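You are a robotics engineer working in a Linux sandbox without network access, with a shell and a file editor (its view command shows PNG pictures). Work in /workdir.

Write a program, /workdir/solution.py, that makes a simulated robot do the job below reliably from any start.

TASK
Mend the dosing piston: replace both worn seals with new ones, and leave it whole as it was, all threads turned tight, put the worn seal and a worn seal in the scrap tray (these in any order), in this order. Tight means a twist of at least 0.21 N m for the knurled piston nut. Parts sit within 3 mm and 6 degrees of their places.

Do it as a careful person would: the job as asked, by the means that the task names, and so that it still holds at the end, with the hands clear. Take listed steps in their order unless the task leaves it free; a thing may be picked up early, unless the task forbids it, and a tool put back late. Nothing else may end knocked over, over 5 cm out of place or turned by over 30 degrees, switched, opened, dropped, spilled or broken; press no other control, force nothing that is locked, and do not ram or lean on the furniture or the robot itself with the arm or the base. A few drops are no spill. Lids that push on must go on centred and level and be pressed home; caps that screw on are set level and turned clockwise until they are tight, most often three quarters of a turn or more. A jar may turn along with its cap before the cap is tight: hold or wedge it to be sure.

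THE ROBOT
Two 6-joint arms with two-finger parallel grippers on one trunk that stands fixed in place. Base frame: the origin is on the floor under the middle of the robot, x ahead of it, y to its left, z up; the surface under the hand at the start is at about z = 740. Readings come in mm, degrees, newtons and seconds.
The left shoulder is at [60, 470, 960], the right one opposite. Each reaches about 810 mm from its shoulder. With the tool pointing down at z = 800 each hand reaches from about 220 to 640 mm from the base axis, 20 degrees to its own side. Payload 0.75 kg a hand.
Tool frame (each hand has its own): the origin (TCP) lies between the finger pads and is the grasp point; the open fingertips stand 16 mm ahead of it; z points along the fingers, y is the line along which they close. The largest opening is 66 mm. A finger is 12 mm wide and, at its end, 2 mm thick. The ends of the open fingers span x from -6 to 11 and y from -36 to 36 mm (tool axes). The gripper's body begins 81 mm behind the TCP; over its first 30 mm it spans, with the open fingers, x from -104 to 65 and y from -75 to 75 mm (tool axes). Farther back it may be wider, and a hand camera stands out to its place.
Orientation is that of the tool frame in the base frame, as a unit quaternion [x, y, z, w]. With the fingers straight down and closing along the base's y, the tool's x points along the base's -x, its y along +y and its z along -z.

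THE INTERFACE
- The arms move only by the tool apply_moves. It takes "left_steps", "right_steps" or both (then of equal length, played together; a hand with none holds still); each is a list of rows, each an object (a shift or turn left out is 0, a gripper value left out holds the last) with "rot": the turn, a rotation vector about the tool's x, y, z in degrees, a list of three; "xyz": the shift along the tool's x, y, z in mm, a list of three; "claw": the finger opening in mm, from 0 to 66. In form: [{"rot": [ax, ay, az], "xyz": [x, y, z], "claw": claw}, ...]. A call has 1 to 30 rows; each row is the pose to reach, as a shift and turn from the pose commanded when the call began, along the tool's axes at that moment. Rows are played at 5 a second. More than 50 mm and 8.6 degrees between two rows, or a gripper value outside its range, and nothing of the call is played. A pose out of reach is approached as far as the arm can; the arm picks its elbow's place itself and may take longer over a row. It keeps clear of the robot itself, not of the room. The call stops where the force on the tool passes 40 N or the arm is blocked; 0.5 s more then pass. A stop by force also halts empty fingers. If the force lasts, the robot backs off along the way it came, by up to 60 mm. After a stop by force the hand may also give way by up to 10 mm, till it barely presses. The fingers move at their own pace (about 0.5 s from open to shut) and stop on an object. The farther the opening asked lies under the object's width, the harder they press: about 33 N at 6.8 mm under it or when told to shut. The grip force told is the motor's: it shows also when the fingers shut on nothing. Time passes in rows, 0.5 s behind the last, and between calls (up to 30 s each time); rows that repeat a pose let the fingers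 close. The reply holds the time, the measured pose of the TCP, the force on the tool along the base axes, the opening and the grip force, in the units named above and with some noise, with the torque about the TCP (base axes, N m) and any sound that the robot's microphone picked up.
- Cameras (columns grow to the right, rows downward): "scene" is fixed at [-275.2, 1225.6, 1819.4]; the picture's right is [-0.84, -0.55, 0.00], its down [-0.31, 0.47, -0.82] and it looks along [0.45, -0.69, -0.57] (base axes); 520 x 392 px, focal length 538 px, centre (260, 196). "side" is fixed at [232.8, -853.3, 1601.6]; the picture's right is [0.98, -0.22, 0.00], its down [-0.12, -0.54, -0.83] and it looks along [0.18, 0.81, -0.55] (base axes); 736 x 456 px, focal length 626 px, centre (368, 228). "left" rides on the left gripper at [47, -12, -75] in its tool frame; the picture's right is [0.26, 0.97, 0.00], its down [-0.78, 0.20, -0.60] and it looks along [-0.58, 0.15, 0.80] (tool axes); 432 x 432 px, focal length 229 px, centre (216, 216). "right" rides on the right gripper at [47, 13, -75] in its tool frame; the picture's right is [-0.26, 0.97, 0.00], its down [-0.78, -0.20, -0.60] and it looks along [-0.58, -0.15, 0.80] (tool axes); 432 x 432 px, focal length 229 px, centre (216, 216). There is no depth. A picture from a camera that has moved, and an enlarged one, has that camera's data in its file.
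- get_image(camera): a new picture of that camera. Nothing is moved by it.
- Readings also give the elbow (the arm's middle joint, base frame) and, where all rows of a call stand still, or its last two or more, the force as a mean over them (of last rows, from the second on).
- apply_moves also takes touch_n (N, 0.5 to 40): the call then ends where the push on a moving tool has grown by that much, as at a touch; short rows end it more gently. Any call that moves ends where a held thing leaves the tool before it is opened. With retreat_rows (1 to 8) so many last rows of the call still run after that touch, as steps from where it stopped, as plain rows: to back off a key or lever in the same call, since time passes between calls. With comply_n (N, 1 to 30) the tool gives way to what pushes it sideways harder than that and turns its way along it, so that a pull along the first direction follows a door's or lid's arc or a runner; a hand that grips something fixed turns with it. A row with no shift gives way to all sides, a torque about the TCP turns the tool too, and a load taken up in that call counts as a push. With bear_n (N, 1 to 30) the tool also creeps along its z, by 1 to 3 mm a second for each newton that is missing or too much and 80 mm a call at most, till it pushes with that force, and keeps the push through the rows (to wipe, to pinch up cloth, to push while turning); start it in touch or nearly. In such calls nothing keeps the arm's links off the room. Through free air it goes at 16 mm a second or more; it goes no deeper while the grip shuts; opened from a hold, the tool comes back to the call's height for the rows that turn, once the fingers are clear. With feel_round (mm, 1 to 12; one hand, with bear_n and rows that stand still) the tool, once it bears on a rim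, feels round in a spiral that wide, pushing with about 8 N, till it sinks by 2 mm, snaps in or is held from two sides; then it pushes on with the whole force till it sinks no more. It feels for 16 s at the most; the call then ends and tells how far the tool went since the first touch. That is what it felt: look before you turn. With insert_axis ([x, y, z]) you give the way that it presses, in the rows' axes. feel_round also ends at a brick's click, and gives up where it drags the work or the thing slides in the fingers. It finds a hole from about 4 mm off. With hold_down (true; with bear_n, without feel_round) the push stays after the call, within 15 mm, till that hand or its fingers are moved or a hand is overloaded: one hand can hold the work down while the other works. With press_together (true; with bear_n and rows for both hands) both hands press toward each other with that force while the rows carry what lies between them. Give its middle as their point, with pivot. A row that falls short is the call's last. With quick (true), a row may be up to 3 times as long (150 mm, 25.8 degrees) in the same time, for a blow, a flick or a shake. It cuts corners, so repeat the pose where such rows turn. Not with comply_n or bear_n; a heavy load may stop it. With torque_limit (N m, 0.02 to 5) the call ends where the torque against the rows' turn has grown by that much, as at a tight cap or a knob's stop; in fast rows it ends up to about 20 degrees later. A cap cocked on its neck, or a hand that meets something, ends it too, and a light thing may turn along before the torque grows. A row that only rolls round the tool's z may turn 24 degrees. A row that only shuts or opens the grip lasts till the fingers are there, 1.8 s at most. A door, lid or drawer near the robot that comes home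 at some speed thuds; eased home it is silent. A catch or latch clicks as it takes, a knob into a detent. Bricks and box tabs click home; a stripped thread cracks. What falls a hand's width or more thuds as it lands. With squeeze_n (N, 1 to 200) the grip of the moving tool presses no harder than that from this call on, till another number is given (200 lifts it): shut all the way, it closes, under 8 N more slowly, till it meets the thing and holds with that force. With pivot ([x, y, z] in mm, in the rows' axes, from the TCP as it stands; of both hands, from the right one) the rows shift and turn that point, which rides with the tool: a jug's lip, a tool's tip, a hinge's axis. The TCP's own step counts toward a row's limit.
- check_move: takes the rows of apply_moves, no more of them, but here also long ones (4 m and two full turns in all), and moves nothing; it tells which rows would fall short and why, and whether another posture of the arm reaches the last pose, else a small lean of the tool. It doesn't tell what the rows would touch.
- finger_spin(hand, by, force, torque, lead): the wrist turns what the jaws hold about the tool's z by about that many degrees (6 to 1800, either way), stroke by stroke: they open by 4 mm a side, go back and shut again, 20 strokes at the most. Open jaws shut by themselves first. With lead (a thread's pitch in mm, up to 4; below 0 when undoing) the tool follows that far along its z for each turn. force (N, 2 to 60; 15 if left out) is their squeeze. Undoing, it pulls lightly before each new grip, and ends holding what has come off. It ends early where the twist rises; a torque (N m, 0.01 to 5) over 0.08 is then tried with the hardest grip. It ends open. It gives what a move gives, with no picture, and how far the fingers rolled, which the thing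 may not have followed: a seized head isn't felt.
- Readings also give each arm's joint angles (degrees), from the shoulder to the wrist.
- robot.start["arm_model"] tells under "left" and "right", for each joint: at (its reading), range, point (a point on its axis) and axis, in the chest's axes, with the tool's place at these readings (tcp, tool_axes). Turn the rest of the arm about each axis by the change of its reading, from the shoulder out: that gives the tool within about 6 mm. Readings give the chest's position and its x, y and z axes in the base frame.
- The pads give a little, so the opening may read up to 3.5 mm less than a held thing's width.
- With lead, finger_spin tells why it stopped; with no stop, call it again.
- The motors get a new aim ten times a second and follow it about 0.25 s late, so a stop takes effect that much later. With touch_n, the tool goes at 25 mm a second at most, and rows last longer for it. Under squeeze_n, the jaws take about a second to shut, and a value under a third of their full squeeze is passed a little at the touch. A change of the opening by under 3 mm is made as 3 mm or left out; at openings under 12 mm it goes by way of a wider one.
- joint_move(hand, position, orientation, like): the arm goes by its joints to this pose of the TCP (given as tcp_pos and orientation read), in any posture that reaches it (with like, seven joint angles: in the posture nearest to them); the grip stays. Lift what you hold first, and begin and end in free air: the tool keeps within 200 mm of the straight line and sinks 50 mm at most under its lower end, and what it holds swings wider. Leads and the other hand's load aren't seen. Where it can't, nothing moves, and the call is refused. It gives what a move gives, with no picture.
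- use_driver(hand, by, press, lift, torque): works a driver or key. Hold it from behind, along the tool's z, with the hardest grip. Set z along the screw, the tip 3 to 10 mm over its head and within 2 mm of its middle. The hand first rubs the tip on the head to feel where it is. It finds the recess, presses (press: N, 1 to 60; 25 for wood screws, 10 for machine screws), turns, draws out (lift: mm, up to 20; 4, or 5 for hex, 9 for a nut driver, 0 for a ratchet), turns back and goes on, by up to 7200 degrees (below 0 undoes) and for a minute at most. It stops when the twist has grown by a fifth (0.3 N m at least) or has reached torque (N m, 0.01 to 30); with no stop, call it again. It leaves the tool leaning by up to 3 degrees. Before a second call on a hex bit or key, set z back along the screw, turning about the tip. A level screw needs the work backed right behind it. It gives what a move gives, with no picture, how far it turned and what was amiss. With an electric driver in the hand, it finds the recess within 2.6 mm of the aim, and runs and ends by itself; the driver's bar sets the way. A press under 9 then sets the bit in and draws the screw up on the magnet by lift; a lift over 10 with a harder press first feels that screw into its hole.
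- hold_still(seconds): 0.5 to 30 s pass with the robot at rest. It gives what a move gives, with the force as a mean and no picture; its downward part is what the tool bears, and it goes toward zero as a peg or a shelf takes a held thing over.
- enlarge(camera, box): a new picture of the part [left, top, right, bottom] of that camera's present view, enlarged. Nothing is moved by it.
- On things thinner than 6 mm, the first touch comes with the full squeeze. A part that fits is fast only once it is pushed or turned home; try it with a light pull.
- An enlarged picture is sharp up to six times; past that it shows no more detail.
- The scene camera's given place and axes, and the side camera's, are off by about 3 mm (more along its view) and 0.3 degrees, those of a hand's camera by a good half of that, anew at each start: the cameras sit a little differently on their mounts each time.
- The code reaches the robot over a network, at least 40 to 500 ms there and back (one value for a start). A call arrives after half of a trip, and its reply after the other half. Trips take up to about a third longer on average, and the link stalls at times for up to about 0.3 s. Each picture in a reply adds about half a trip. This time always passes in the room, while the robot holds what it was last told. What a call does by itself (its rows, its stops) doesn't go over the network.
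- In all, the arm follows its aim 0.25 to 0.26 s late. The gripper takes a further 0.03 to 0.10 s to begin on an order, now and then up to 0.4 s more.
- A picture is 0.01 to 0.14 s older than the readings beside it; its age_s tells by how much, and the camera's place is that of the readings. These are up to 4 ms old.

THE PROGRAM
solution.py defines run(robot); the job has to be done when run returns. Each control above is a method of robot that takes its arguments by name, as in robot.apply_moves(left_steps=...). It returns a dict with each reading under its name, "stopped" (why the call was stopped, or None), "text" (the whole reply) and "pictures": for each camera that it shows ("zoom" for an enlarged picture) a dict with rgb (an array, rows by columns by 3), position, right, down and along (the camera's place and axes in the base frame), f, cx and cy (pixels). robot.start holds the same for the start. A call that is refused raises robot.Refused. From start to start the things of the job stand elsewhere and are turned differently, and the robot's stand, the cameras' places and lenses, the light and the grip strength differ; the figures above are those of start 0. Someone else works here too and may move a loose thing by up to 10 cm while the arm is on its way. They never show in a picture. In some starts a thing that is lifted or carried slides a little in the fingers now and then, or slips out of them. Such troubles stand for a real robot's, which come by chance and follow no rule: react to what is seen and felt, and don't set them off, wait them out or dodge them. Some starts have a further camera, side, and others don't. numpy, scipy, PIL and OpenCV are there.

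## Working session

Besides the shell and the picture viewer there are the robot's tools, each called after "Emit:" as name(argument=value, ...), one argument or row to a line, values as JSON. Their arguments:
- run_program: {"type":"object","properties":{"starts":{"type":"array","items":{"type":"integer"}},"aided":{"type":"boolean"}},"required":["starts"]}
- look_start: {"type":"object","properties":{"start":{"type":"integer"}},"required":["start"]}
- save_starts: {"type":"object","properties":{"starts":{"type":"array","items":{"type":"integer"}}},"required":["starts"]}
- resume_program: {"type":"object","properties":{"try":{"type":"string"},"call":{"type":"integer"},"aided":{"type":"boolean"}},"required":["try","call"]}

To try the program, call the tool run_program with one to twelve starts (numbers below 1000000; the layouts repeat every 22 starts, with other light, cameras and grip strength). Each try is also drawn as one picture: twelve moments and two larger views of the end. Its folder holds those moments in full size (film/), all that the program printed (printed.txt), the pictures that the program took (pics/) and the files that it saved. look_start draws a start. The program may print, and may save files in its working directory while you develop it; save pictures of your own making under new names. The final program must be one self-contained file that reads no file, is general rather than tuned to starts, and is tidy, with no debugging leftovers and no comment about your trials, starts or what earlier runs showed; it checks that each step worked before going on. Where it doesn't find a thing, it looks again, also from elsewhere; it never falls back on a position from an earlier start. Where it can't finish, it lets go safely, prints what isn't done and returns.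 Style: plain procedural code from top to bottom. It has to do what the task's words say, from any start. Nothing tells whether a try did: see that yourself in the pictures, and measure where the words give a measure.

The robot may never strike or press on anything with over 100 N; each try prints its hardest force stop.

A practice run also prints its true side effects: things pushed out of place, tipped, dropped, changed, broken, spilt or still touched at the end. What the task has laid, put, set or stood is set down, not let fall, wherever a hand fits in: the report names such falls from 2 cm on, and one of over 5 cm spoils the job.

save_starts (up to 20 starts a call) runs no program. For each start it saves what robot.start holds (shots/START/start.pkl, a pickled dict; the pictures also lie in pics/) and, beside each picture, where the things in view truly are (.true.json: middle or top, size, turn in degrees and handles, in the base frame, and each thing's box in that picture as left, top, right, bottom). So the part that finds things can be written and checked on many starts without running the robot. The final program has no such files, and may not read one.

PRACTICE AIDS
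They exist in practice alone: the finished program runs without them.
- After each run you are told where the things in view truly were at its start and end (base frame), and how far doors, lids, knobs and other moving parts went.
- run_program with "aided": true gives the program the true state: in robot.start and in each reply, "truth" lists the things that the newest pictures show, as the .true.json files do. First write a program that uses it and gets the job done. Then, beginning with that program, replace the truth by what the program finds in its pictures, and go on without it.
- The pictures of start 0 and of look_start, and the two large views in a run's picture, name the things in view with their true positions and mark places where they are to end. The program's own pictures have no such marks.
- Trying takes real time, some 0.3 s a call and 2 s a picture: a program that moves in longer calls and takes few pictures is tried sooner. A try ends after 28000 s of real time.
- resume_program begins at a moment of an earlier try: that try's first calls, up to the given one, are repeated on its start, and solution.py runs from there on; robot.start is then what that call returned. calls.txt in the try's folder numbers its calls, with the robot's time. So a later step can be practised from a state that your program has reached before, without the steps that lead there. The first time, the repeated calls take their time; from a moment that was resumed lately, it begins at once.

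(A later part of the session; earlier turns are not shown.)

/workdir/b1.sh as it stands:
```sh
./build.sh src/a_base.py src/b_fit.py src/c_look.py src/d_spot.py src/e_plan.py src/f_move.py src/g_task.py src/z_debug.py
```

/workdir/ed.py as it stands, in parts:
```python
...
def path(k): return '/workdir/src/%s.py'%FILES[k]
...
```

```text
truly, at the start (base frame, mm): new seal middle [274.0, -51.0, 745.0], turned -144.0 degrees; guide ring middle [392.0, -162.0, 834.0], turned -135.0 degrees; new seal middle [432.0, -264.0, 745.0], turned -130.0 degrees; follower plate middle [392.0, -162.0, 858.0], turned -135.0 degrees; knurled piston nut middle [392.0, -162.0, 872.0], turned -135.0 degrees; worn seal middle [392.0, -162.0, 820.0], turned -135.0 degrees; worn seal middle [392.0, -162.0, 847.0], turned -135.0 degrees; scrap top [424.0, -46.0, 744.0], turned -125.0 degrees; scrap tray middle [424.0, -46.0, 754.0], turned -125.0 degrees; knurled coil nut middle [498.0, 128.0, 748.0], turned 45.0 degrees; coil plug middle [544.0, 82.0, 754.0], turned -135.0 degrees; knurled coil nut middle [541.0, 170.0, 748.0], turned 45.0 degrees; bronze silencer middle [616.0, 45.0, 770.0], turned -135.0 degrees; coil plug middle [587.0, 124.0, 754.0], turned -135.0 degrees; white spares box left side middle [182.0, -345.0, 741.0], turned to -0.0 degrees (shut 90.0, open 0.0); pressure gauge middle [656.0, 5.0, 778.0], turned -135.0 degrees
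truly, at the end (base frame, mm): new seal middle [392.0, -162.0, 847.0], turned -150.0 degrees; guide ring middle [392.0, -163.0, 834.0], turned -86.0 degrees; new seal middle [392.0, -162.0, 820.0], turned -167.0 degrees; follower plate middle [392.0, -163.0, 858.0], turned -139.0 degrees; knurled piston nut middle [392.0, -162.0, 872.0], turned -104.0 degrees; worn seal middle [452.0, -59.0, 749.0], turned 130.0 degrees; worn seal middle [406.0, -28.0, 749.0], turned 115.0 degrees; scrap top [428.0, -43.0, 744.0], turned -125.0 degrees; white spares box left lid wing middle [303.0, -482.0, 741.0], turned to 0.0 degrees (shut 90.0, open 0.0); white spares box left back ear middle [246.0, -410.0, 741.0], turned to 0.0 degrees (shut 90.0, open 0.0); white spares box lid middle [233.0, -547.0, 741.0], turned to -0.0 degrees (shut 90.0, open 0.0); white spares box back wall middle [171.0, -486.0, 741.0], turned to -0.0 degrees (shut 90.0, open 0.0); white spares box left side middle [182.0, -345.0, 741.0], turned to -0.0 degrees (shut 90.0, open 0.0); white spares box lid flap middle [291.0, -606.0, 741.0], turned to 0.0 degrees (shut 90.0, open 0.0); white spares box middle [106.0, -421.0, 741.0], turned -135.0 degrees; white spares box right lid wing middle [167.0, -617.0, 741.0], turned to 0.0 degrees (shut 90.0, open 0.0)
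truly, parts that move: white spares box left side turns from 90 (shut) to 0 (open) degrees: -0 at the start, -0 to -0 on the way, -0 at the end; white spares box left back ear turns from 90 (shut) to 0 (open) degrees: 0 at the start, 0 to 0 on the way, 0 at the end; white spares box left lid wing turns from 90 (shut) to 0 (open) degrees: 0 at the start, 0 to 0 on the way, 0 at the end; white spares box back wall turns from 90 (shut) to 0 (open) degrees: -0 at the start, -0 to -0 on the way, -0 at the end; white spares box lid turns from 90 (shut) to 0 (open) degrees: -0 at the start, -0 to -0 on the way, -0 at the end; white spares box lid flap turns from 90 (shut) to 0 (open) degrees: 0 at the start, 0 to 0 on the way, 0 at the end; white spares box right lid wing turns from 90 (shut) to 0 (open) degrees: 0 at the start, 0 to 0 on the way, 0 at the end
Trouble: the new seal slipped out of the fingers. Taking stock again.
The nut is tight with 0.35 N m.
The piston is mended and the worn seals are in the scrap tray.

start 406: the program ran to its end; ended at 796 s after 539 calls; force stops 0; side effects: none; picture: runs/040_start406/film.png
truly, at the start (base frame, mm): new seal middle [485.0, -15.0, 745.0], turned -97.0 degrees; guide ring middle [442.0, 113.0, 834.0], turned -90.0 degrees; new seal middle [404.0, 12.0, 745.0], turned -171.0 degrees; follower plate middle [442.0, 113.0, 858.0], turned -90.0 degrees; knurled piston nut middle [442.0, 113.0, 872.0], turned -90.0 degrees; worn seal middle [442.0, 113.0, 820.0], turned -90.0 degrees; worn seal middle [442.0, 113.0, 847.0], turned -90.0 degrees; scrap top [348.0, 220.0, 744.0], turned -53.0 degrees; white spares box left front ear middle [330.0, -165.0, 741.0], turned to -0.0 degrees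 (shut 90.0, open 0.0); white spares box left side middle [422.0, -165.0, 741.0], turned to -0.0 degrees (shut 90.0, open 0.0); white spares box left back ear middle [514.0, -165.0, 741.0], turned to 0.0 degrees (shut 90.0, open 0.0); white spares box front wall middle [330.0, -272.0, 741.0], turned to -0.0 degrees (shut 90.0, open 0.0); white spares box wall top middle [301.0, -272.0, 741.0], turned to -0.0 degrees (shut 90.0, open 0.0); scrap tray middle [348.0, 220.0, 754.0], turned -53.0 degrees; white spares box inner wall middle [273.0, -272.0, 741.0], turned to -0.0 degrees (shut 90.0, open 0.0); white spares box middle [422.0, -272.0, 741.0], turned -90.0 degrees
truly, at the end (base frame, mm): new seal middle [442.0, 113.0, 820.0], turned 18.0 degrees; guide ring middle [442.0, 112.0, 834.0], turned -92.0 degrees; new seal middle [442.0, 113.0, 847.0], turned -144.0 degrees; follower plate middle [442.0, 113.0, 858.0], turned -92.0 degrees; knurled piston nut middle [442.0, 113.0, 872.0], turned -42.0 degrees; worn seal middle [378.0, 235.0, 749.0], turned -152.0 degrees; worn seal middle [334.0, 199.0, 749.0], turned -10.0 degrees; scrap top [355.0, 215.0, 744.0], turned -53.0 degrees; knurled coil nut middle [312.0, 453.0, 748.0], turned 90.0 degrees; seal tin middle [322.0, -482.0, 750.0], turned -78.0 degrees; knurled coil nut middle [312.0, 513.0, 748.0], turned 90.0 degrees; knurled coil nut middle [312.0, 393.0, 748.0], turned 90.0 degrees; coil plug middle [377.0, 453.0, 754.0], turned -90.0 degrees; coil plug middle [377.0, 513.0, 754.0], turned -90.0 degrees; coil plug middle [377.0, 393.0, 754.0], turned -90.0 degrees; white spares box right front ear middle [330.0, -379.0, 741.0], turned to -0.0 degrees (shut 90.0, open 0.0)
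truly, parts that move: white spares box left front ear turns from 90 (shut) to 0 (open) degrees: -0 at the start, -0 to -0 on the way, -0 at the end; white spares box left side turns from 90 (shut) to 0 (open) degrees: -0 at the start, -0 to -0 on the way, -0 at the end; white spares box left back ear turns from 90 (shut) to 0 (open) degrees: 0 at the start, 0 to 0 on the way, 0 at the end; white spares box front wall turns from 90 (shut) to 0 (open) degrees: -0 at the start, -0 to -0 on the way, -0 at the end; white spares box wall top turns from 90 (shut) to 0 (open) degrees: -0 at the start, -0 to -0 on the way, -0 at the end; white spares box inner wall turns from 90 (shut) to 0 (open) degrees: -0 at the start, -0 to -0 on the way, -0 at the end; white spares box right front ear turns from 90 (shut) to 0 (open) degrees: -0 at the start, -0 to -0 on the way, -0 at the end; white spares box right side turns from 90 (shut) to 0 (open) degrees: -0 at the start, -0 to -0 on the way, -0 at the end
The nut is tight with 0.37 N m.
The piston is mended and the worn seals are in the scrap tray.

start 407: the program ran to its end; ended at 831 s after 559 calls; force stops 0; side effects: none; picture: runs/040_start407/film.png
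truly, at the start (base frame, mm): new seal middle [379.0, 123.0, 745.0], turned 101.0 degrees; guide ring middle [492.0, 213.0, 834.0], turned -90.0 degrees; new seal middle [501.0, 96.0, 745.0], turned -144.0 degrees; follower plate middle [492.0, 213.0, 858.0], turned -90.0 degrees; knurled piston nut middle [492.0, 213.0, 872.0], turned -90.0 degrees; worn seal middle [492.0, 213.0, 820.0], turned -90.0 degrees; worn seal middle [492.0, 213.0, 847.0], turned -90.0 degrees; scrap top [383.0, 276.0, 744.0], turned -120.0 degrees; white spares box left front ear middle [380.0, -65.0, 741.0], turned to -0.0 degrees (shut 90.0, open 0.0); white spares box left side middle [472.0, -65.0, 741.0], turned to -0.0 degrees (shut 90.0, open 0.0); white spares box wall top middle [351.0, -172.0, 741.0], turned to -0.0 degrees (shut 90.0, open 0.0); white spares box inner wall middle [323.0, -172.0, 741.0], turned to -0.0 degrees (shut 90.0, open 0.0); white spares box front wall middle [380.0, -172.0, 741.0], turned to -0.0 degrees (shut 90.0, open 0.0); white spares box middle [472.0, -172.0, 741.0], turned -90.0 degrees; white spares box left back ear middle [564.0, -65.0, 741.0], turned to 0.0 degrees (shut 90.0, open 0.0); scrap tray middle [383.0, 276.0, 754.0], turned -120.0 degrees
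truly, at the end (base frame, mm): new seal middle [492.0, 213.0, 847.0], turned 112.0 degrees; guide ring middle [492.0, 213.0, 834.0], turned -93.0 degrees; new seal middle [492.0, 212.0, 820.0], turned -148.0 degrees; follower plate middle [492.0, 212.0, 858.0], turned -95.0 degrees; knurled piston nut middle [492.0, 213.0, 871.0], turned -59.0 degrees; worn seal middle [413.0, 262.0, 749.0], turned 51.0 degrees; worn seal middle [367.0, 287.0, 749.0], turned -87.0 degrees; scrap top [390.0, 273.0, 744.0], turned -119.0 degrees; knurled coil nut middle [362.0, 493.0, 748.0], turned 90.0 degrees; knurled coil nut middle [362.0, 553.0, 748.0], turned 90.0 degrees; seal tin middle [372.0, -382.0, 750.0], turned -78.0 degrees; coil plug middle [427.0, 493.0, 754.0], turned -90.0 degrees; knurled coil nut middle [362.0, 613.0, 748.0], turned 90.0 degrees; coil plug middle [427.0, 553.0, 754.0], turned -90.0 degrees; bronze silencer middle [504.0, 518.0, 770.0], turned -90.0 degrees; fuse carton middle [462.0, -387.0, 750.0], turned -96.0 degrees
truly, parts that move: white spares box left front ear turns from 90 (shut) to 0 (open) degrees: -0 at the start, -0 to -0 on the way, -0 at the end; white spares box left side turns from 90 (shut) to 0 (open) degrees: -0 at the start, -0 to -0 on the way, -0 at the end; white spares box wall top turns from 90 (shut) to 0 (open) degrees: -0 at the start, -0 to -0 on the way, -0 at the end; white spares box inner wall turns from 90 (shut) to 0 (open) degrees: -0 at the start, -0 to -0 on the way, -0 at the end; white spares box front wall turns from 90 (shut) to 0 (open) degrees: -0 at the start, -0 to -0 on the way, -0 at the end; white spares box left back ear turns from 90 (shut) to 0 (open) degrees: 0 at the start, 0 to 0 on the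 way, 0 at the end; white spares box right front ear turns from 90 (shut) to 0 (open) degrees: -0 at the start, -0 to -0 on the way, -0 at the end; white spares box back wall turns from 90 (shut) to 0 (open) degrees: -0 at the start, -0 to -0 on the way, -0 at the end
Trouble: the new seal is not where it was. Taking stock again.
The nut is tight with 0.42 N m.
The piston is mended and the worn seals are in the scrap tray.

start 408: the program ran to its end; ended at 901 s after 498 calls; force stops 0; side effects: none; picture: runs/040_start408/film.png
truly, at the start (base frame, mm): new seal middle [506.0, 133.0, 745.0], turned 94.0 degrees; guide ring middle [392.0, 113.0, 834.0], turned -90.0 degrees; new seal middle [222.0, 6.0, 745.0], turned -47.0 degrees; follower plate middle [392.0, 113.0, 858.0], turned -90.0 degrees; knurled piston nut middle [392.0, 113.0, 872.0], turned -90.0 degrees; worn seal middle [392.0, 113.0, 820.0], turned -90.0 degrees; worn seal middle [392.0, 113.0, 847.0], turned -90.0 degrees; scrap top [399.0, 245.0, 744.0], turned -93.0 degrees; bronze silencer middle [404.0, 417.0, 770.0], turned -90.0 degrees; white spares box left front ear middle [280.0, -165.0, 741.0], turned to -0.0 degrees (shut 90.0, open 0.0); pressure gauge middle [460.0, 417.0, 778.0], turned -90.0 degrees; coil plug middle [327.0, 393.0, 754.0], turned -90.0 degrees; white spares box left side middle [372.0, -165.0, 741.0], turned to -0.0 degrees (shut 90.0, open 0.0); scrap tray middle [399.0, 245.0, 754.0], turned -93.0 degrees; knurled coil nut middle [262.0, 393.0, 748.0], turned 90.0 degrees; coil plug middle [327.0, 452.0, 754.0], turned -90.0 degrees
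truly, at the end (base frame, mm): new seal middle [392.0, 113.0, 847.0], turned 169.0 degrees; guide ring middle [392.0, 112.0, 834.0], turned -89.0 degrees; new seal middle [392.0, 112.0, 820.0], turned 91.0 degrees; follower plate middle [392.0, 112.0, 858.0], turned -90.0 degrees; knurled piston nut middle [392.0, 113.0, 871.0], turned -44.0 degrees; worn seal middle [374.0, 250.0, 749.0], turned -78.0 degrees; worn seal middle [427.0, 246.0, 749.0], turned -52.0 degrees; scrap top [404.0, 250.0, 744.0], turned -92.0 degrees; seal tin middle [272.0, -483.0, 750.0], turned -78.0 degrees; knurled coil nut middle [262.0, 453.0, 748.0], turned 90.0 degrees; coil plug middle [327.0, 452.0, 754.0], turned -90.0 degrees; knurled coil nut middle [262.0, 513.0, 748.0], turned 90.0 degrees; coil plug middle [327.0, 513.0, 754.0], turned -90.0 degrees; bronze silencer middle [404.0, 487.0, 770.0], turned -90.0 degrees; knurled coil nut middle [262.0, 393.0, 748.0], turned 90.0 degrees; coil plug middle [327.0, 393.0, 754.0], turned -90.0 degrees
truly, parts that move: white spares box left front ear turns from 90 (shut) to 0 (open) degrees: -0 at the start, -0 to -0 on the way, -0 at the end; white spares box left side turns from 90 (shut) to 0 (open) degrees: -0 at the start, -0 to -0 on the way, -0 at the end; white spares box right front ear turns from 90 (shut) to 0 (open) degrees: -0 at the start, -0 to -0 on the way, -0 at the end; white spares box right side turns from 90 (shut) to 0 (open) degrees: -0 at the start, -0 to -0 on the way, -0 at the end; white spares box left back ear turns from 90 (shut) to 0 (open) degrees: 0 at the start, 0 to 0 on the way, 0 at the end; white spares box front wall turns from 90 (shut) to 0 (open) degrees: -0 at the start, -0 to -0 on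 the way, -0 at the end; white spares box wall top turns from 90 (shut) to 0 (open) degrees: -0 at the start, -0 to -0 on the way, -0 at the end; white spares box left lid wing turns from 90 (shut) to 0 (open) degrees: 0 at the start, 0 to 0 on the way, 0 at the end
The nut is tight with 0.46 N m.
The piston is mended and the worn seals are in the scrap tray.

start 409: the program ran to its end; ended at 1374 s after 971 calls; force stops 0; side effects: none; picture: runs/040_start409/film.png
truly, at the start (base frame, mm): new seal middle [274.0, 95.0, 745.0], turned -103.0 degrees; guide ring middle [392.0, 63.0, 834.0], turned -90.0 degrees; new seal middle [442.0, -18.0, 745.0], turned -73.0 degrees; follower plate middle [392.0, 63.0, 858.0], turned -90.0 degrees; knurled piston nut middle [392.0, 63.0, 872.0], turned -90.0 degrees; worn seal middle [392.0, 63.0, 820.0], turned -90.0 degrees; worn seal middle [392.0, 63.0, 847.0], turned -90.0 degrees; scrap top [336.0, 204.0, 744.0], turned -82.0 degrees; pressure gauge middle [460.0, 367.0, 778.0], turned -90.0 degrees; bronze silencer middle [404.0, 367.0, 770.0], turned -90.0 degrees; stem elbow middle [460.0, 431.0, 765.0], turned -90.0 degrees; bronze silencer middle [404.0, 437.0, 770.0], turned -90.0 degrees; fittings block middle [432.0, 402.0, 749.0], turned -90.0 degrees; white spares box left side middle [372.0, -215.0, 741.0], turned to -0.0 degrees (shut 90.0, open 0.0); coil plug middle [327.0, 402.0, 754.0], turned -90.0 degrees; white spares box left front ear middle [280.0, -215.0, 741.0], turned to -0.0 degrees (shut 90.0, open 0.0)
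truly, at the end (base frame, mm): new seal middle [392.0, 62.0, 847.0], turned -89.0 degrees; guide ring middle [392.0, 62.0, 834.0], turned -90.0 degrees; new seal middle [392.0, 62.0, 820.0], turned -93.0 degrees; follower plate middle [392.0, 63.0, 858.0], turned -83.0 degrees; knurled piston nut middle [392.0, 63.0, 871.0], turned -109.0 degrees; worn seal middle [364.0, 209.0, 749.0], turned -69.0 degrees; worn seal middle [311.0, 201.0, 749.0], turned -87.0 degrees; scrap top [339.0, 206.0, 744.0], turned -81.0 degrees; knurled coil nut middle [262.0, 463.0, 748.0], turned 90.0 degrees; coil plug middle [327.0, 463.0, 754.0], turned -90.0 degrees; knurled coil nut middle [262.0, 403.0, 748.0], turned 90.0 degrees; coil plug middle [327.0, 402.0, 754.0], turned -90.0 degrees; bronze silencer middle [404.0, 437.0, 770.0], turned -90.0 degrees; seal tin middle [272.0, -533.0, 750.0], turned -78.0 degrees; white spares box right front ear middle [280.0, -430.0, 741.0], turned to -0.0 degrees (shut 90.0, open 0.0); bronze silencer middle [404.0, 367.0, 770.0], turned -90.0 degrees
truly, parts that move: white spares box left side turns from 90 (shut) to 0 (open) degrees: -0 at the start, -0 to -0 on the way, -0 at the end; white spares box left front ear turns from 90 (shut) to 0 (open) degrees: -0 at the start, -0 to -0 on the way, -0 at the end; white spares box right front ear turns from 90 (shut) to 0 (open) degrees: -0 at the start, -0 to -0 on the way, -0 at the end; white spares box right side turns from 90 (shut) to 0 (open) degrees: -0 at the start, -0 to -0 on the way, -0 at the end; white spares box left back ear turns from 90 (shut) to 0 (open) degrees: 0 at the start, 0 to 0 on the way, 0 at the end; white spares box front wall turns from 90 (shut) to 0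 (open) degrees: -0 at the start, -0 to -0 on the way, -0 at the end; white spares box wall top turns from 90 (shut) to 0 (open) degrees: -0 at the start, -0 to -0 on the way, -0 at the end; white spares box inner wall turns from 90 (shut) to 0 (open) degrees: -0 at the start, -0 to -0 on the way, -0 at the end
Trouble: the new seal slipped out of the fingers. Taking stock again.
Trouble: the nut was stuck before it was home. Taking stock again.
Trouble: the nut was stuck before it was home. Taking stock again.
The nut is tight with 0.59 N m.
The piston is mended and the worn seals are in the scrap tray.

start 410: the program ran to its end; ended at 688 s after 511 calls; force stops 0; side effects: none; picture: runs/040_start410/film.png
truly, at the start (base frame, mm): new seal middle [348.0, 156.0, 745.0], turned -125.0 degrees; guide ring middle [442.0, 163.0, 834.0], turned -90.0 degrees; new seal middle [500.0, 74.0, 745.0], turned -107.0 degrees; follower plate middle [442.0, 163.0, 858.0], turned -90.0 degrees; knurled piston nut middle [442.0, 163.0, 872.0], turned -90.0 degrees; worn seal middle [442.0, 163.0, 820.0], turned -90.0 degrees; worn seal middle [442.0, 163.0, 847.0], turned -90.0 degrees; scrap top [460.0, 304.0, 744.0], turned -91.0 degrees; white spares box left front ear middle [330.0, -115.0, 741.0], turned to -0.0 degrees (shut 90.0, open 0.0); white spares box left side middle [422.0, -115.0, 741.0], turned to -0.0 degrees (shut 90.0, open 0.0); white spares box wall top middle [301.0, -222.0, 741.0], turned to -0.0 degrees (shut 90.0, open 0.0); white spares box inner wall middle [273.0, -222.0, 741.0], turned to -0.0 degrees (shut 90.0, open 0.0); white spares box front wall middle [330.0, -222.0, 741.0], turned to -0.0 degrees (shut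 90.0, open 0.0); white spares box middle [422.0, -222.0, 741.0], turned -90.0 degrees; white spares box left back ear middle [514.0, -116.0, 741.0], turned to 0.0 degrees (shut 90.0, open 0.0); white spares box back wall middle [515.0, -222.0, 741.0], turned to -0.0 degrees (shut 90.0, open 0.0)
truly, at the end (base frame, mm): new seal middle [442.0, 162.0, 820.0], turned -143.0 degrees; guide ring middle [442.0, 163.0, 834.0], turned -93.0 degrees; new seal middle [443.0, 163.0, 847.0], turned -117.0 degrees; follower plate middle [442.0, 163.0, 858.0], turned -79.0 degrees; knurled piston nut middle [442.0, 162.0, 871.0], turned -42.0 degrees; worn seal middle [494.0, 305.0, 749.0], turned 177.0 degrees; worn seal middle [436.0, 307.0, 749.0], turned -75.0 degrees; scrap top [463.0, 307.0, 744.0], turned -91.0 degrees; knurled coil nut middle [312.0, 443.0, 748.0], turned 90.0 degrees; knurled coil nut middle [312.0, 503.0, 748.0], turned 90.0 degrees; seal tin middle [322.0, -433.0, 750.0], turned -78.0 degrees; coil plug middle [377.0, 443.0, 754.0], turned -90.0 degrees; coil plug middle [377.0, 503.0, 754.0], turned -90.0 degrees; knurled coil nut middle [312.0, 563.0, 748.0], turned 90.0 degrees; coil plug middle [377.0, 563.0, 754.0], turned -90.0 degrees; bronze silencer middle [454.0, 467.0, 770.0], turned -90.0 degrees
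truly, parts that move: white spares box left front ear turns from 90 (shut) to 0 (open) degrees: -0 at the start, -0 to -0 on the way, -0 at the end; white spares box left side turns from 90 (shut) to 0 (open) degrees: -0 at the start, -0 to -0 on the way, -0 at the end; white spares box wall top turns from 90 (shut) to 0 (open) degrees: -0 at the start, -0 to -0 on the way, -0 at the end; white spares box inner wall turns from 90 (shut) to 0 (open) degrees: -0 at the start, -0 to -0 on the way, -0 at the end; white spares box front wall turns from 90 (shut) to 0 (open) degrees: -0 at the start, -0 to -0 on the way, -0 at the end; white spares box left back ear turns from 90 (shut) to 0 (open) degrees: 0 at the start, 0 to 0 on the way, 0 at the end; white spares box back wall turns from 90 (shut) to 0 (open) degrees: -0 at the start, -0 to -0 on the way, -0 at the end; white spares box right front ear turns from 90 (shut) to 0 (open) degrees: -0 at the start, -0 to -0 on the way, -0 at the end
The nut is tight with 0.42 N m.
The piston is mended and the worn seals are in the scrap tray.
```

View /workdir/runs/040_start409/film.png

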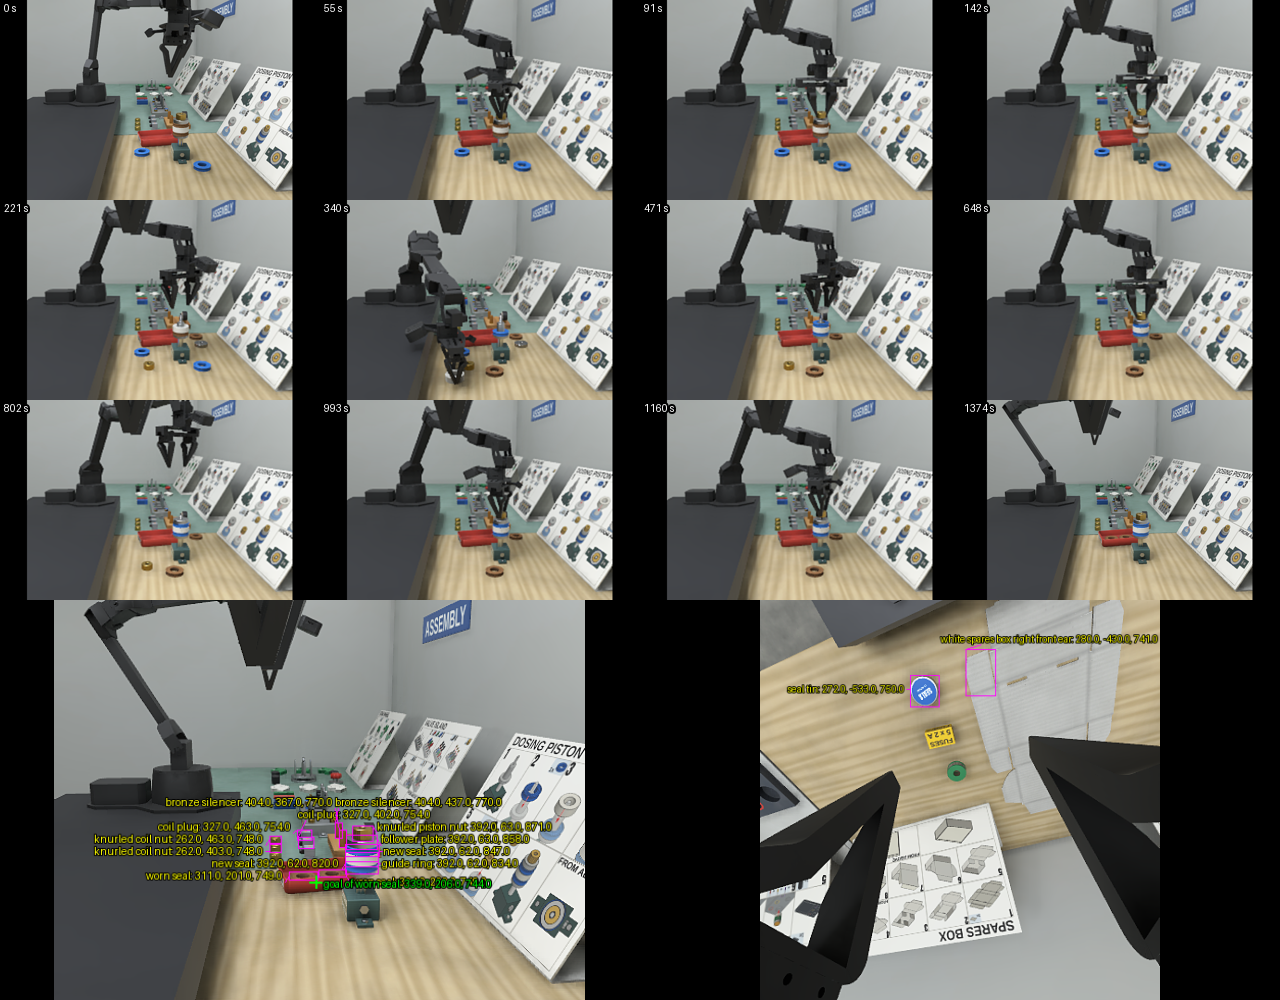

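```bash
cd /workdir; ls runs/040_start409 | head; ls runs/040_start409/pics | wc -l; wc -l runs/040_start409/calls.txt; sed -n 1,3p runs/040_start409/calls.txt | cut -c1-400; cat calls.py; cat src/z_debug.py
```

```text
calls.txt
film
film.png
pics
printed.txt
solution.py
296
971 runs/040_start409/calls.txt
1 2.4 s joint_move
2 6.0 s apply_moves
3 6.8 s joint_move
from dbg import *
import sys
use(globals(),'a_base')
D=load(sys.argv[1]); a,b=int(sys.argv[2]),int(sys.argv[3]); h=sys.argv[4] if len(sys.argv)>4 else 'left'
for i in range(a,b+1):
    c,args,r,_,_=D['log'][i-1]
    if 'clock' not in r: print(i,c); continue
    rows=args.get(h+'_steps',[]); l=rows[-1] if rows else {}
    print(i,c[:5],len(rows),np.array(l.get('xyz',[0,0,0])).round(1),np.array(l.get('rot',[0,0,0])).round(1),l.get('claw'),'|',np.array(r[h+'_tcp_pos']),np.delete(r[h+'_joint angles'],2),r[h+'_contact_force'],r[h+'_gripper_width'],r['stopped'] or '')
import pickle as _pickle, os as _os, time as _time
np.set_printoptions(precision=2, suppress=True, linewidth=220)
LOG, MOVES, FITS, SURVEYS, BASE, T0 = [], [], [], [], [0], _time.time()
OUT = open('log.txt', 'w')
class Early(Exception): pass
def stop_early():
    if _os.path.exists('/workdir/early'): raise Early()
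def note(*a):
    print('%4d %6.1f' % (len(LOG) + BASE[0], S['reading']['clock']), *[round(float(x), 2) if isinstance(x, float) else x for x in a], file=OUT, flush=True)
def record(control, arguments, reply):
    pics = {c: dict(p, rgb=cv2.imencode('.png', p['rgb'])[1]) for c, p in reply.get('pictures', {}).items()}
    LOG.append((control, arguments, {a: b for a, b in reply.items() if a != 'pictures'}, pics, {a: b for a, b in S['reading'].items() if a not in ('pictures', 'truth')}))
    if 'heard' in reply.get('text', ''):
        note('HEARD', [t for t in reply['text'].split('\n') if 'heard' in t])
def note_move(hand, p, q, heading, last):
    MOVES.append((len(LOG), hand, p, q, heading, last, tool(hand)[0], joints(hand), S['aim'][hand], opening(hand)))
def note_way(what, kind, w):
    note(what.upper(), kind, 'none' if w['cost'] == np.inf else '%s %s cost %d lean %d yaw %d room %d' % (w['hand'], w['place'].round(), w['cost'], -np.degrees(np.arcsin(w['grip'][1][0])), w['yaw'], w['room']))
def note_survey(pictures, bare, paper):
    SURVEYS.append(dict(n=len(LOG), pictures=[dict(p, rgb=None, mask=cv2.imencode('.png', p['mask'])[1]) for p in pictures], bare=bare, paper=paper,
                        S=_pickle.loads(_pickle.dumps({k: v for k, v in S.items() if k not in ('robot', 'reading', 'camera')})), kinds=loose_kinds()))
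def dump():
    note('END real %.0f s, cpu %.0f s' % (_time.time() - T0, _time.process_time()))
    _pickle.dump(dict(log=LOG, moves=MOVES, fits=FITS, surveys=SURVEYS), open('log.pkl', 'wb'))
def note_fit(picture, shape, guess, guess_R, spread, best):
    FITS.append(dict(n=picture.get('n'), cam={k: v for k, v in picture.items() if k not in ('rgb', 'mask')}, mask=cv2.imencode('.png', picture['mask'])[1] if 'mask' in picture else None, shape={k: (v.astype(np.float32) if k == 'edges' else v) for k, v in shape.items()}, guess=(guess, guess_R, spread), best=best))
def checkpoint(name):
    note('CHECKPOINT', name)
    _pickle.dump({k: ({a: b for a, b in v.items() if a != 'pictures'} if k == 'reading' else v) for k, v in S.items() if k != 'robot'}, open('cp_%d.pkl' % (len(LOG) + BASE[0]), 'wb'))
def resumed(robot):
    if robot.start['clock'] < 5: return False
    f = open('/workdir/resume.txt').read().split()
    S.update(_pickle.load(open('/workdir/runs/%s/cp_%s.pkl' % tuple(f[:2]), 'rb')), robot=robot); BASE[0] = int(f[1])
    return True
HOOKS = open('/workdir/hook.txt').read().split('\n') if _os.path.exists('/workdir/hook.txt') else []
SEEN_HOOKS = {}
def hook(name, hand):
    SEEN_HOOKS[name] = SEEN_HOOKS.get(name, 0) + 1
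    for h in HOOKS:
        f = h.split()
        if f[:2] == [name, str(SEEN_HOOKS[name])]:
            p, R = pose(hand)
            glide(hand, *within_reach(hand, p + np.array(f[2:5], float), turn([float(f[5]), 0, 0]) @ R))
            note('DROP')
            relax(hand, WIDEST, 2)
            relax(hand, 0, 9)
```

```bash
cd /workdir && bash b1.sh; tail -3 solution.py | cut -c1-100
```

```text
            note('DROP')
            relax(hand, WIDEST, 2)
            relax(hand, 0, 9)
```

Emit:
run_program(
  starts=[409],
  aided=true,
)

```text
start 409: the program ran to its end; ended at 718 s after 526 calls; force stops 0; side effects: none; picture: runs/041_start409/film.png
truly, at the start (base frame, mm): new seal middle [274.0, 95.0, 745.0], turned -103.0 degrees; guide ring middle [392.0, 63.0, 834.0], turned -90.0 degrees; new seal middle [442.0, -18.0, 745.0], turned -73.0 degrees; follower plate middle [392.0, 63.0, 858.0], turned -90.0 degrees; knurled piston nut middle [392.0, 63.0, 872.0], turned -90.0 degrees; worn seal middle [392.0, 63.0, 820.0], turned -90.0 degrees; worn seal middle [392.0, 63.0, 847.0], turned -90.0 degrees; scrap top [336.0, 204.0, 744.0], turned -82.0 degrees; pressure gauge middle [460.0, 367.0, 778.0], turned -90.0 degrees; bronze silencer middle [404.0, 367.0, 770.0], turned -90.0 degrees; stem elbow middle [460.0, 431.0, 765.0], turned -90.0 degrees; bronze silencer middle [404.0, 437.0, 770.0], turned -90.0 degrees; fittings block middle [432.0, 402.0, 749.0], turned -90.0 degrees; white spares box left side middle [372.0, -215.0, 741.0], turned to -0.0 degrees (shut 90.0, open 0.0); coil plug middle [327.0, 402.0, 754.0], turned -90.0 degrees; white spares box left front ear middle [280.0, -215.0, 741.0], turned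 to -0.0 degrees (shut 90.0, open 0.0)
truly, at the end (base frame, mm): new seal middle [392.0, 62.0, 847.0], turned -96.0 degrees; guide ring middle [392.0, 63.0, 834.0], turned -102.0 degrees; new seal middle [392.0, 62.0, 820.0], turned -93.0 degrees; follower plate middle [392.0, 63.0, 858.0], turned -93.0 degrees; knurled piston nut middle [392.0, 63.0, 871.0], turned -39.0 degrees; worn seal middle [315.0, 190.0, 749.0], turned -126.0 degrees; worn seal middle [365.0, 198.0, 749.0], turned -30.0 degrees; scrap top [343.0, 193.0, 744.0], turned -82.0 degrees; knurled coil nut middle [262.0, 463.0, 748.0], turned 90.0 degrees; coil plug middle [327.0, 463.0, 754.0], turned -90.0 degrees; bronze silencer middle [404.0, 437.0, 770.0], turned -90.0 degrees; knurled coil nut middle [262.0, 403.0, 748.0], turned 90.0 degrees; coil plug middle [327.0, 402.0, 754.0], turned -90.0 degrees; seal tin middle [272.0, -533.0, 750.0], turned -78.0 degrees; white spares box right front ear middle [280.0, -430.0, 741.0], turned to -0.0 degrees (shut 90.0, open 0.0); bronze silencer middle [404.0, 367.0, 770.0], turned -90.0 degrees
truly, parts that move: white spares box left side turns from 90 (shut) to 0 (open) degrees: -0 at the start, -0 to -0 on the way, -0 at the end; white spares box left front ear turns from 90 (shut) to 0 (open) degrees: -0 at the start, -0 to -0 on the way, -0 at the end; white spares box right front ear turns from 90 (shut) to 0 (open) degrees: -0 at the start, -0 to -0 on the way, -0 at the end; white spares box right side turns from 90 (shut) to 0 (open) degrees: -0 at the start, -0 to -0 on the way, -0 at the end; white spares box left back ear turns from 90 (shut) to 0 (open) degrees: 0 at the start, 0 to 0 on the way, 0 at the end; white spares box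 front wall turns from 90 (shut) to 0 (open) degrees: -0 at the start, -0 to -0 on the way, -0 at the end; white spares box wall top turns from 90 (shut) to 0 (open) degrees: -0 at the start, -0 to -0 on the way, -0 at the end; white spares box inner wall turns from 90 (shut) to 0 (open) degrees: -0 at the start, -0 to -0 on the way, -0 at the end
The nut is tight with 0.35 N m.
The piston is mended and the worn seals are in the scrap tray.
```

```bash
cd /workdir/runs/040_start409 && ls pics | head -8; cat pics/$(ls pics | grep json | sed -n 100p) | head -c 900; echo; awk '$4!="apply_moves"{printf "%s:%s:%s ", $1,$2,substr($4,1,3)}' calls.txt; cat /workdir/mont.py
```

```text
000_left.json
000_left.png
000_right.json
000_right.png
000_scene.json
000_scene.png
000_side.json
000_side.png
{"position": [368.9, 61.2, 990.3], "right": [0.555, 0.8302, -0.0509], "down": [0.6601, -0.4024, 0.6342], "along": [0.5061, -0.3856, -0.7715], "f": 373.6, "cx": 201.3, "cy": 352.1, "age_s": 0.049}
1:2.4:joi 3:6.8:joi 6:11.0:enl 8:12.6:enl 10:14.1:enl 11:14.4:enl 13:16.7:enl 15:19.2:enl 17:28.5:get 19:33.2:get 21:37.9:get 23:43.5:enl 27:51.6:enl 35:63.0:enl 42:73.7:enl 49:84.3:enl 56:94.9:enl 64:106.3:enl 74:119.4:enl 85:133.2:enl 97:150.4:enl 111:165.8:enl 118:174.6:enl 133:190.9:enl 140:204.2:enl 156:221.6:enl 162:234.9:enl 177:253.8:enl 184:267.7:enl 199:283.8:enl 202:291.7:enl 204:293.5:enl 211:302.8:enl 214:306.3:enl 225:314.9:enl 237:326.5:enl 240:336.9:enl 242:338.6:enl 250:350.6:enl 253:354.3:enl 271:370.0:enl 274:377.9:enl 276:379.7:enl 283:391.1:joi 285:393.2:enl 287:398.6:enl 289:407.2:get 291:411.9:get 293:416.6:get 296:425.4:enl 298:427.1:enl 305:436.7:enl 308:440.5:enl 315:445.9:enl 321:451.6:enl 324:459.1:enl 326:460.9:enl 333:469.3:enl 336:472.6:enl 357:490.7:enl 360:497.9:enl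 362:499.6:enl 370:508.8:enl 373:511.9:enl 391:532.3:enl 393:537.1:enl 399:546.7:enl 409:559.6:enl 420:573.4:enl 427:584.1:enl 434:595.0:enl 445:608.7:enl 452:619.3:enl 460:633.1:enl 464:641.7:enl 471:652.8:enl 484:668.4:enl 491:678.9:enl 502:692.7:enl 514:707.2:enl 524:720.2:enl 535:734.8:enl 550:757.0:get 552:761.7:get 554:766.4:get 556:772.6:enl 571:788.7:enl 573:797.4:get 575:802.1:get 577:806.8:get 580:814.6:enl 582:816.3:enl 590:826.0:enl 593:829.3:enl 611:849.4:enl 613:854.8:enl 619:864.4:enl 627:875.9:enl 633:885.7:enl 639:895.5:enl 645:905.9:enl 652:917.2:enl 663:931.4:enl 674:948.1:enl 678:956.2:enl 685:967.0:enl 694:979.3:enl 703:991.5:enl 717:1007.8:enl 729:1022.6:enl 740:1036.3:enl 751:1050.8:enl 767:1073.8:get 769:1078.5:get 771:1083.2:get 773:1089.0:enl 787:1104.5:enl 789:1112.8:get 791:1117.5:get 793:1122.2:get 796:1129.4:enl 798:1131.1:enl 806:1140.6:enl 809:1143.7:enl 830:1166.3:enl 832:1171.1:enl 838:1180.6:enl 846:1192.0:enl 854:1203.4:enl 861:1214.5:enl 867:1224.4:enl 874:1235.2:enl 881:1246.5:enl 889:1258.0:enl 900:1274.8:enl 905:1280.9:enl 907:1282.7:enl 914:1293.3:get 917:1296.6:get 934:1316.8:enl 936:1318.5:enl 945:1329.9:get 948:1333.4:get 964:1349.4:enl 966:1358.8:get 968:1363.6:get 970:1368.3:get import pickle,numpy as np,cv2,sys
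def mont(ids,name):
    rows=[]
    for i in ids:
        s=pickle.load(open(f'shots/{i}/start.pkl','rb'))
        ims=[]
        for c in ('scene','side','left','right'):
            im=s['pictures'][c]['rgb'][:,:,::-1].copy()
            im=cv2.resize(im,(int(im.shape[1]*400/im.shape[0]),400))
            cv2.putText(im,f'{i} {c}',(5,20),0,0.6,(0,255,255),2)
            ims.append(im)
        rows.append(np.hstack(ims))
    cv2.imwrite(name,np.vstack(rows))
for k in range(0,22,4):
    mont(range(k,min(22,k+4)),f'v/m{k}.jpg')
```

```bash
cd /workdir/runs/040_start409 && ls pics | grep png | tr '\n' ' ' | cut -c1-2600; sed -n 455,472p calls.txt | tr '\n' ';'
```

```text
000_left.png 000_right.png 000_scene.png 000_side.png 007_zoom.png 010_zoom.png 012_zoom.png 013_zoom.png 016_zoom.png 018_zoom.png 021_left.png 023_left.png 026_left.png 029_zoom.png 034_zoom.png 044_zoom.png 052_zoom.png 061_zoom.png 070_zoom.png 080_zoom.png 092_zoom.png 1008_left.png 1011_left.png 1027_zoom.png 1030_left.png 1032_left.png 1034_left.png 105_zoom.png 120_zoom.png 135_zoom.png 143_zoom.png 160_zoom.png 168_zoom.png 186_zoom.png 193_zoom.png 209_zoom.png 217_zoom.png 233_zoom.png 237_zoom.png 239_zoom.png 246_zoom.png 250_zoom.png 261_zoom.png 274_zoom.png 277_zoom.png 279_zoom.png 288_zoom.png 291_zoom.png 310_zoom.png 314_zoom.png 316_zoom.png 325_zoom.png 328_zoom.png 330_left.png 332_left.png 334_left.png 338_zoom.png 340_zoom.png 347_zoom.png 350_zoom.png 358_zoom.png 364_zoom.png 367_zoom.png 369_zoom.png 376_zoom.png 380_zoom.png 401_zoom.png 405_zoom.png 407_zoom.png 415_zoom.png 418_zoom.png 437_zoom.png 439_zoom.png 445_zoom.png 456_zoom.png 467_zoom.png 475_zoom.png 482_zoom.png 493_zoom.png 501_zoom.png 509_zoom.png 513_zoom.png 521_zoom.png 534_zoom.png 541_zoom.png 553_zoom.png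 565_zoom.png 575_zoom.png 587_zoom.png 602_left.png 605_left.png 607_left.png 609_zoom.png 624_zoom.png 626_left.png 629_left.png 631_left.png 634_zoom.png 636_zoom.png 644_zoom.png 647_zoom.png 666_zoom.png 668_zoom.png 674_zoom.png 682_zoom.png 688_zoom.png 695_zoom.png 701_zoom.png 708_zoom.png 719_zoom.png 731_zoom.png 735_zoom.png 742_zoom.png 751_zoom.png 760_zoom.png 775_zoom.png 787_zoom.png 798_zoom.png 810_zoom.png 826_left.png 828_left.png 830_left.png 832_zoom.png 847_zoom.png 849_left.png 851_left.png 853_left.png 856_zoom.png 858_zoom.png 866_zoom.png 869_zoom.png 891_zoom.png 893_zoom.png 899_zoom.png 907_zoom.png 915_zoom.png 922_zoom.png 929_zoom.png 936_zoom.png 943_zoom.png 951_zoom.png 962_zoom.png 967_zoom.png 969_zoom.png 977_left.png 980_left.png 997_zoom.png 999_zoom.png 
455 624.9 s apply_moves;456 625.7 s apply_moves;457 626.7 s apply_moves;458 627.7 s apply_moves;459 633.0 s apply_moves;460 633.1 s enlarge;461 638.8 s apply_moves;462 640.3 s apply_moves;463 641.6 s apply_moves;464 641.7 s enlarge;465 642.8 s apply_moves;466 644.1 s apply_moves;467 647.3 s apply_moves;468 648.1 s apply_moves;469 649.6 s apply_moves;470 652.8 s apply_moves;471 652.8 s enlarge;472 653.9 s apply_moves;
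```

```bash
cd /workdir && cat > an36.py <<'E'
import sys,json,glob,os,numpy as np,cv2
sys.path.insert(0,'bak')
import final_040 as M
np.set_printoptions(precision=2,suppress=True,linewidth=200)
run=sys.argv[1]
calls=[l.split() for l in open(f'runs/{run}/calls.txt')]
pc=[int(c[0]) for c in calls if c[3] in('enlarge','get_image')]
files=sorted([f for f in glob.glob(f'runs/{run}/pics/*.png') if not os.path.basename(f).startswith('000')],key=lambda f:int(os.path.basename(f).split('_')[0]))
print(len(pc),len(files))
F=dict(zip(pc,files))
ids=[int(a) for a in sys.argv[2].split(',')]
ims=[]
for i in ids:
    im=cv2.imread(F[i]); im=cv2.resize(im,(320,320)); cv2.putText(im,str(i),(5,20),0,.7,(0,255,255),2); ims.append(im)
while len(ims)%5: ims.append(ims[0]*0)
cv2.imwrite('v/n409.png',np.vstack([np.hstack(ims[k:k+5]) for k in range(0,len(ims),5)]))
E
python3 an36.py 040_start409 393,399,434,445,452,460,464,471,484,491,639,652,663,674,678,685,867,874,881,889
```

```text
144 144
```

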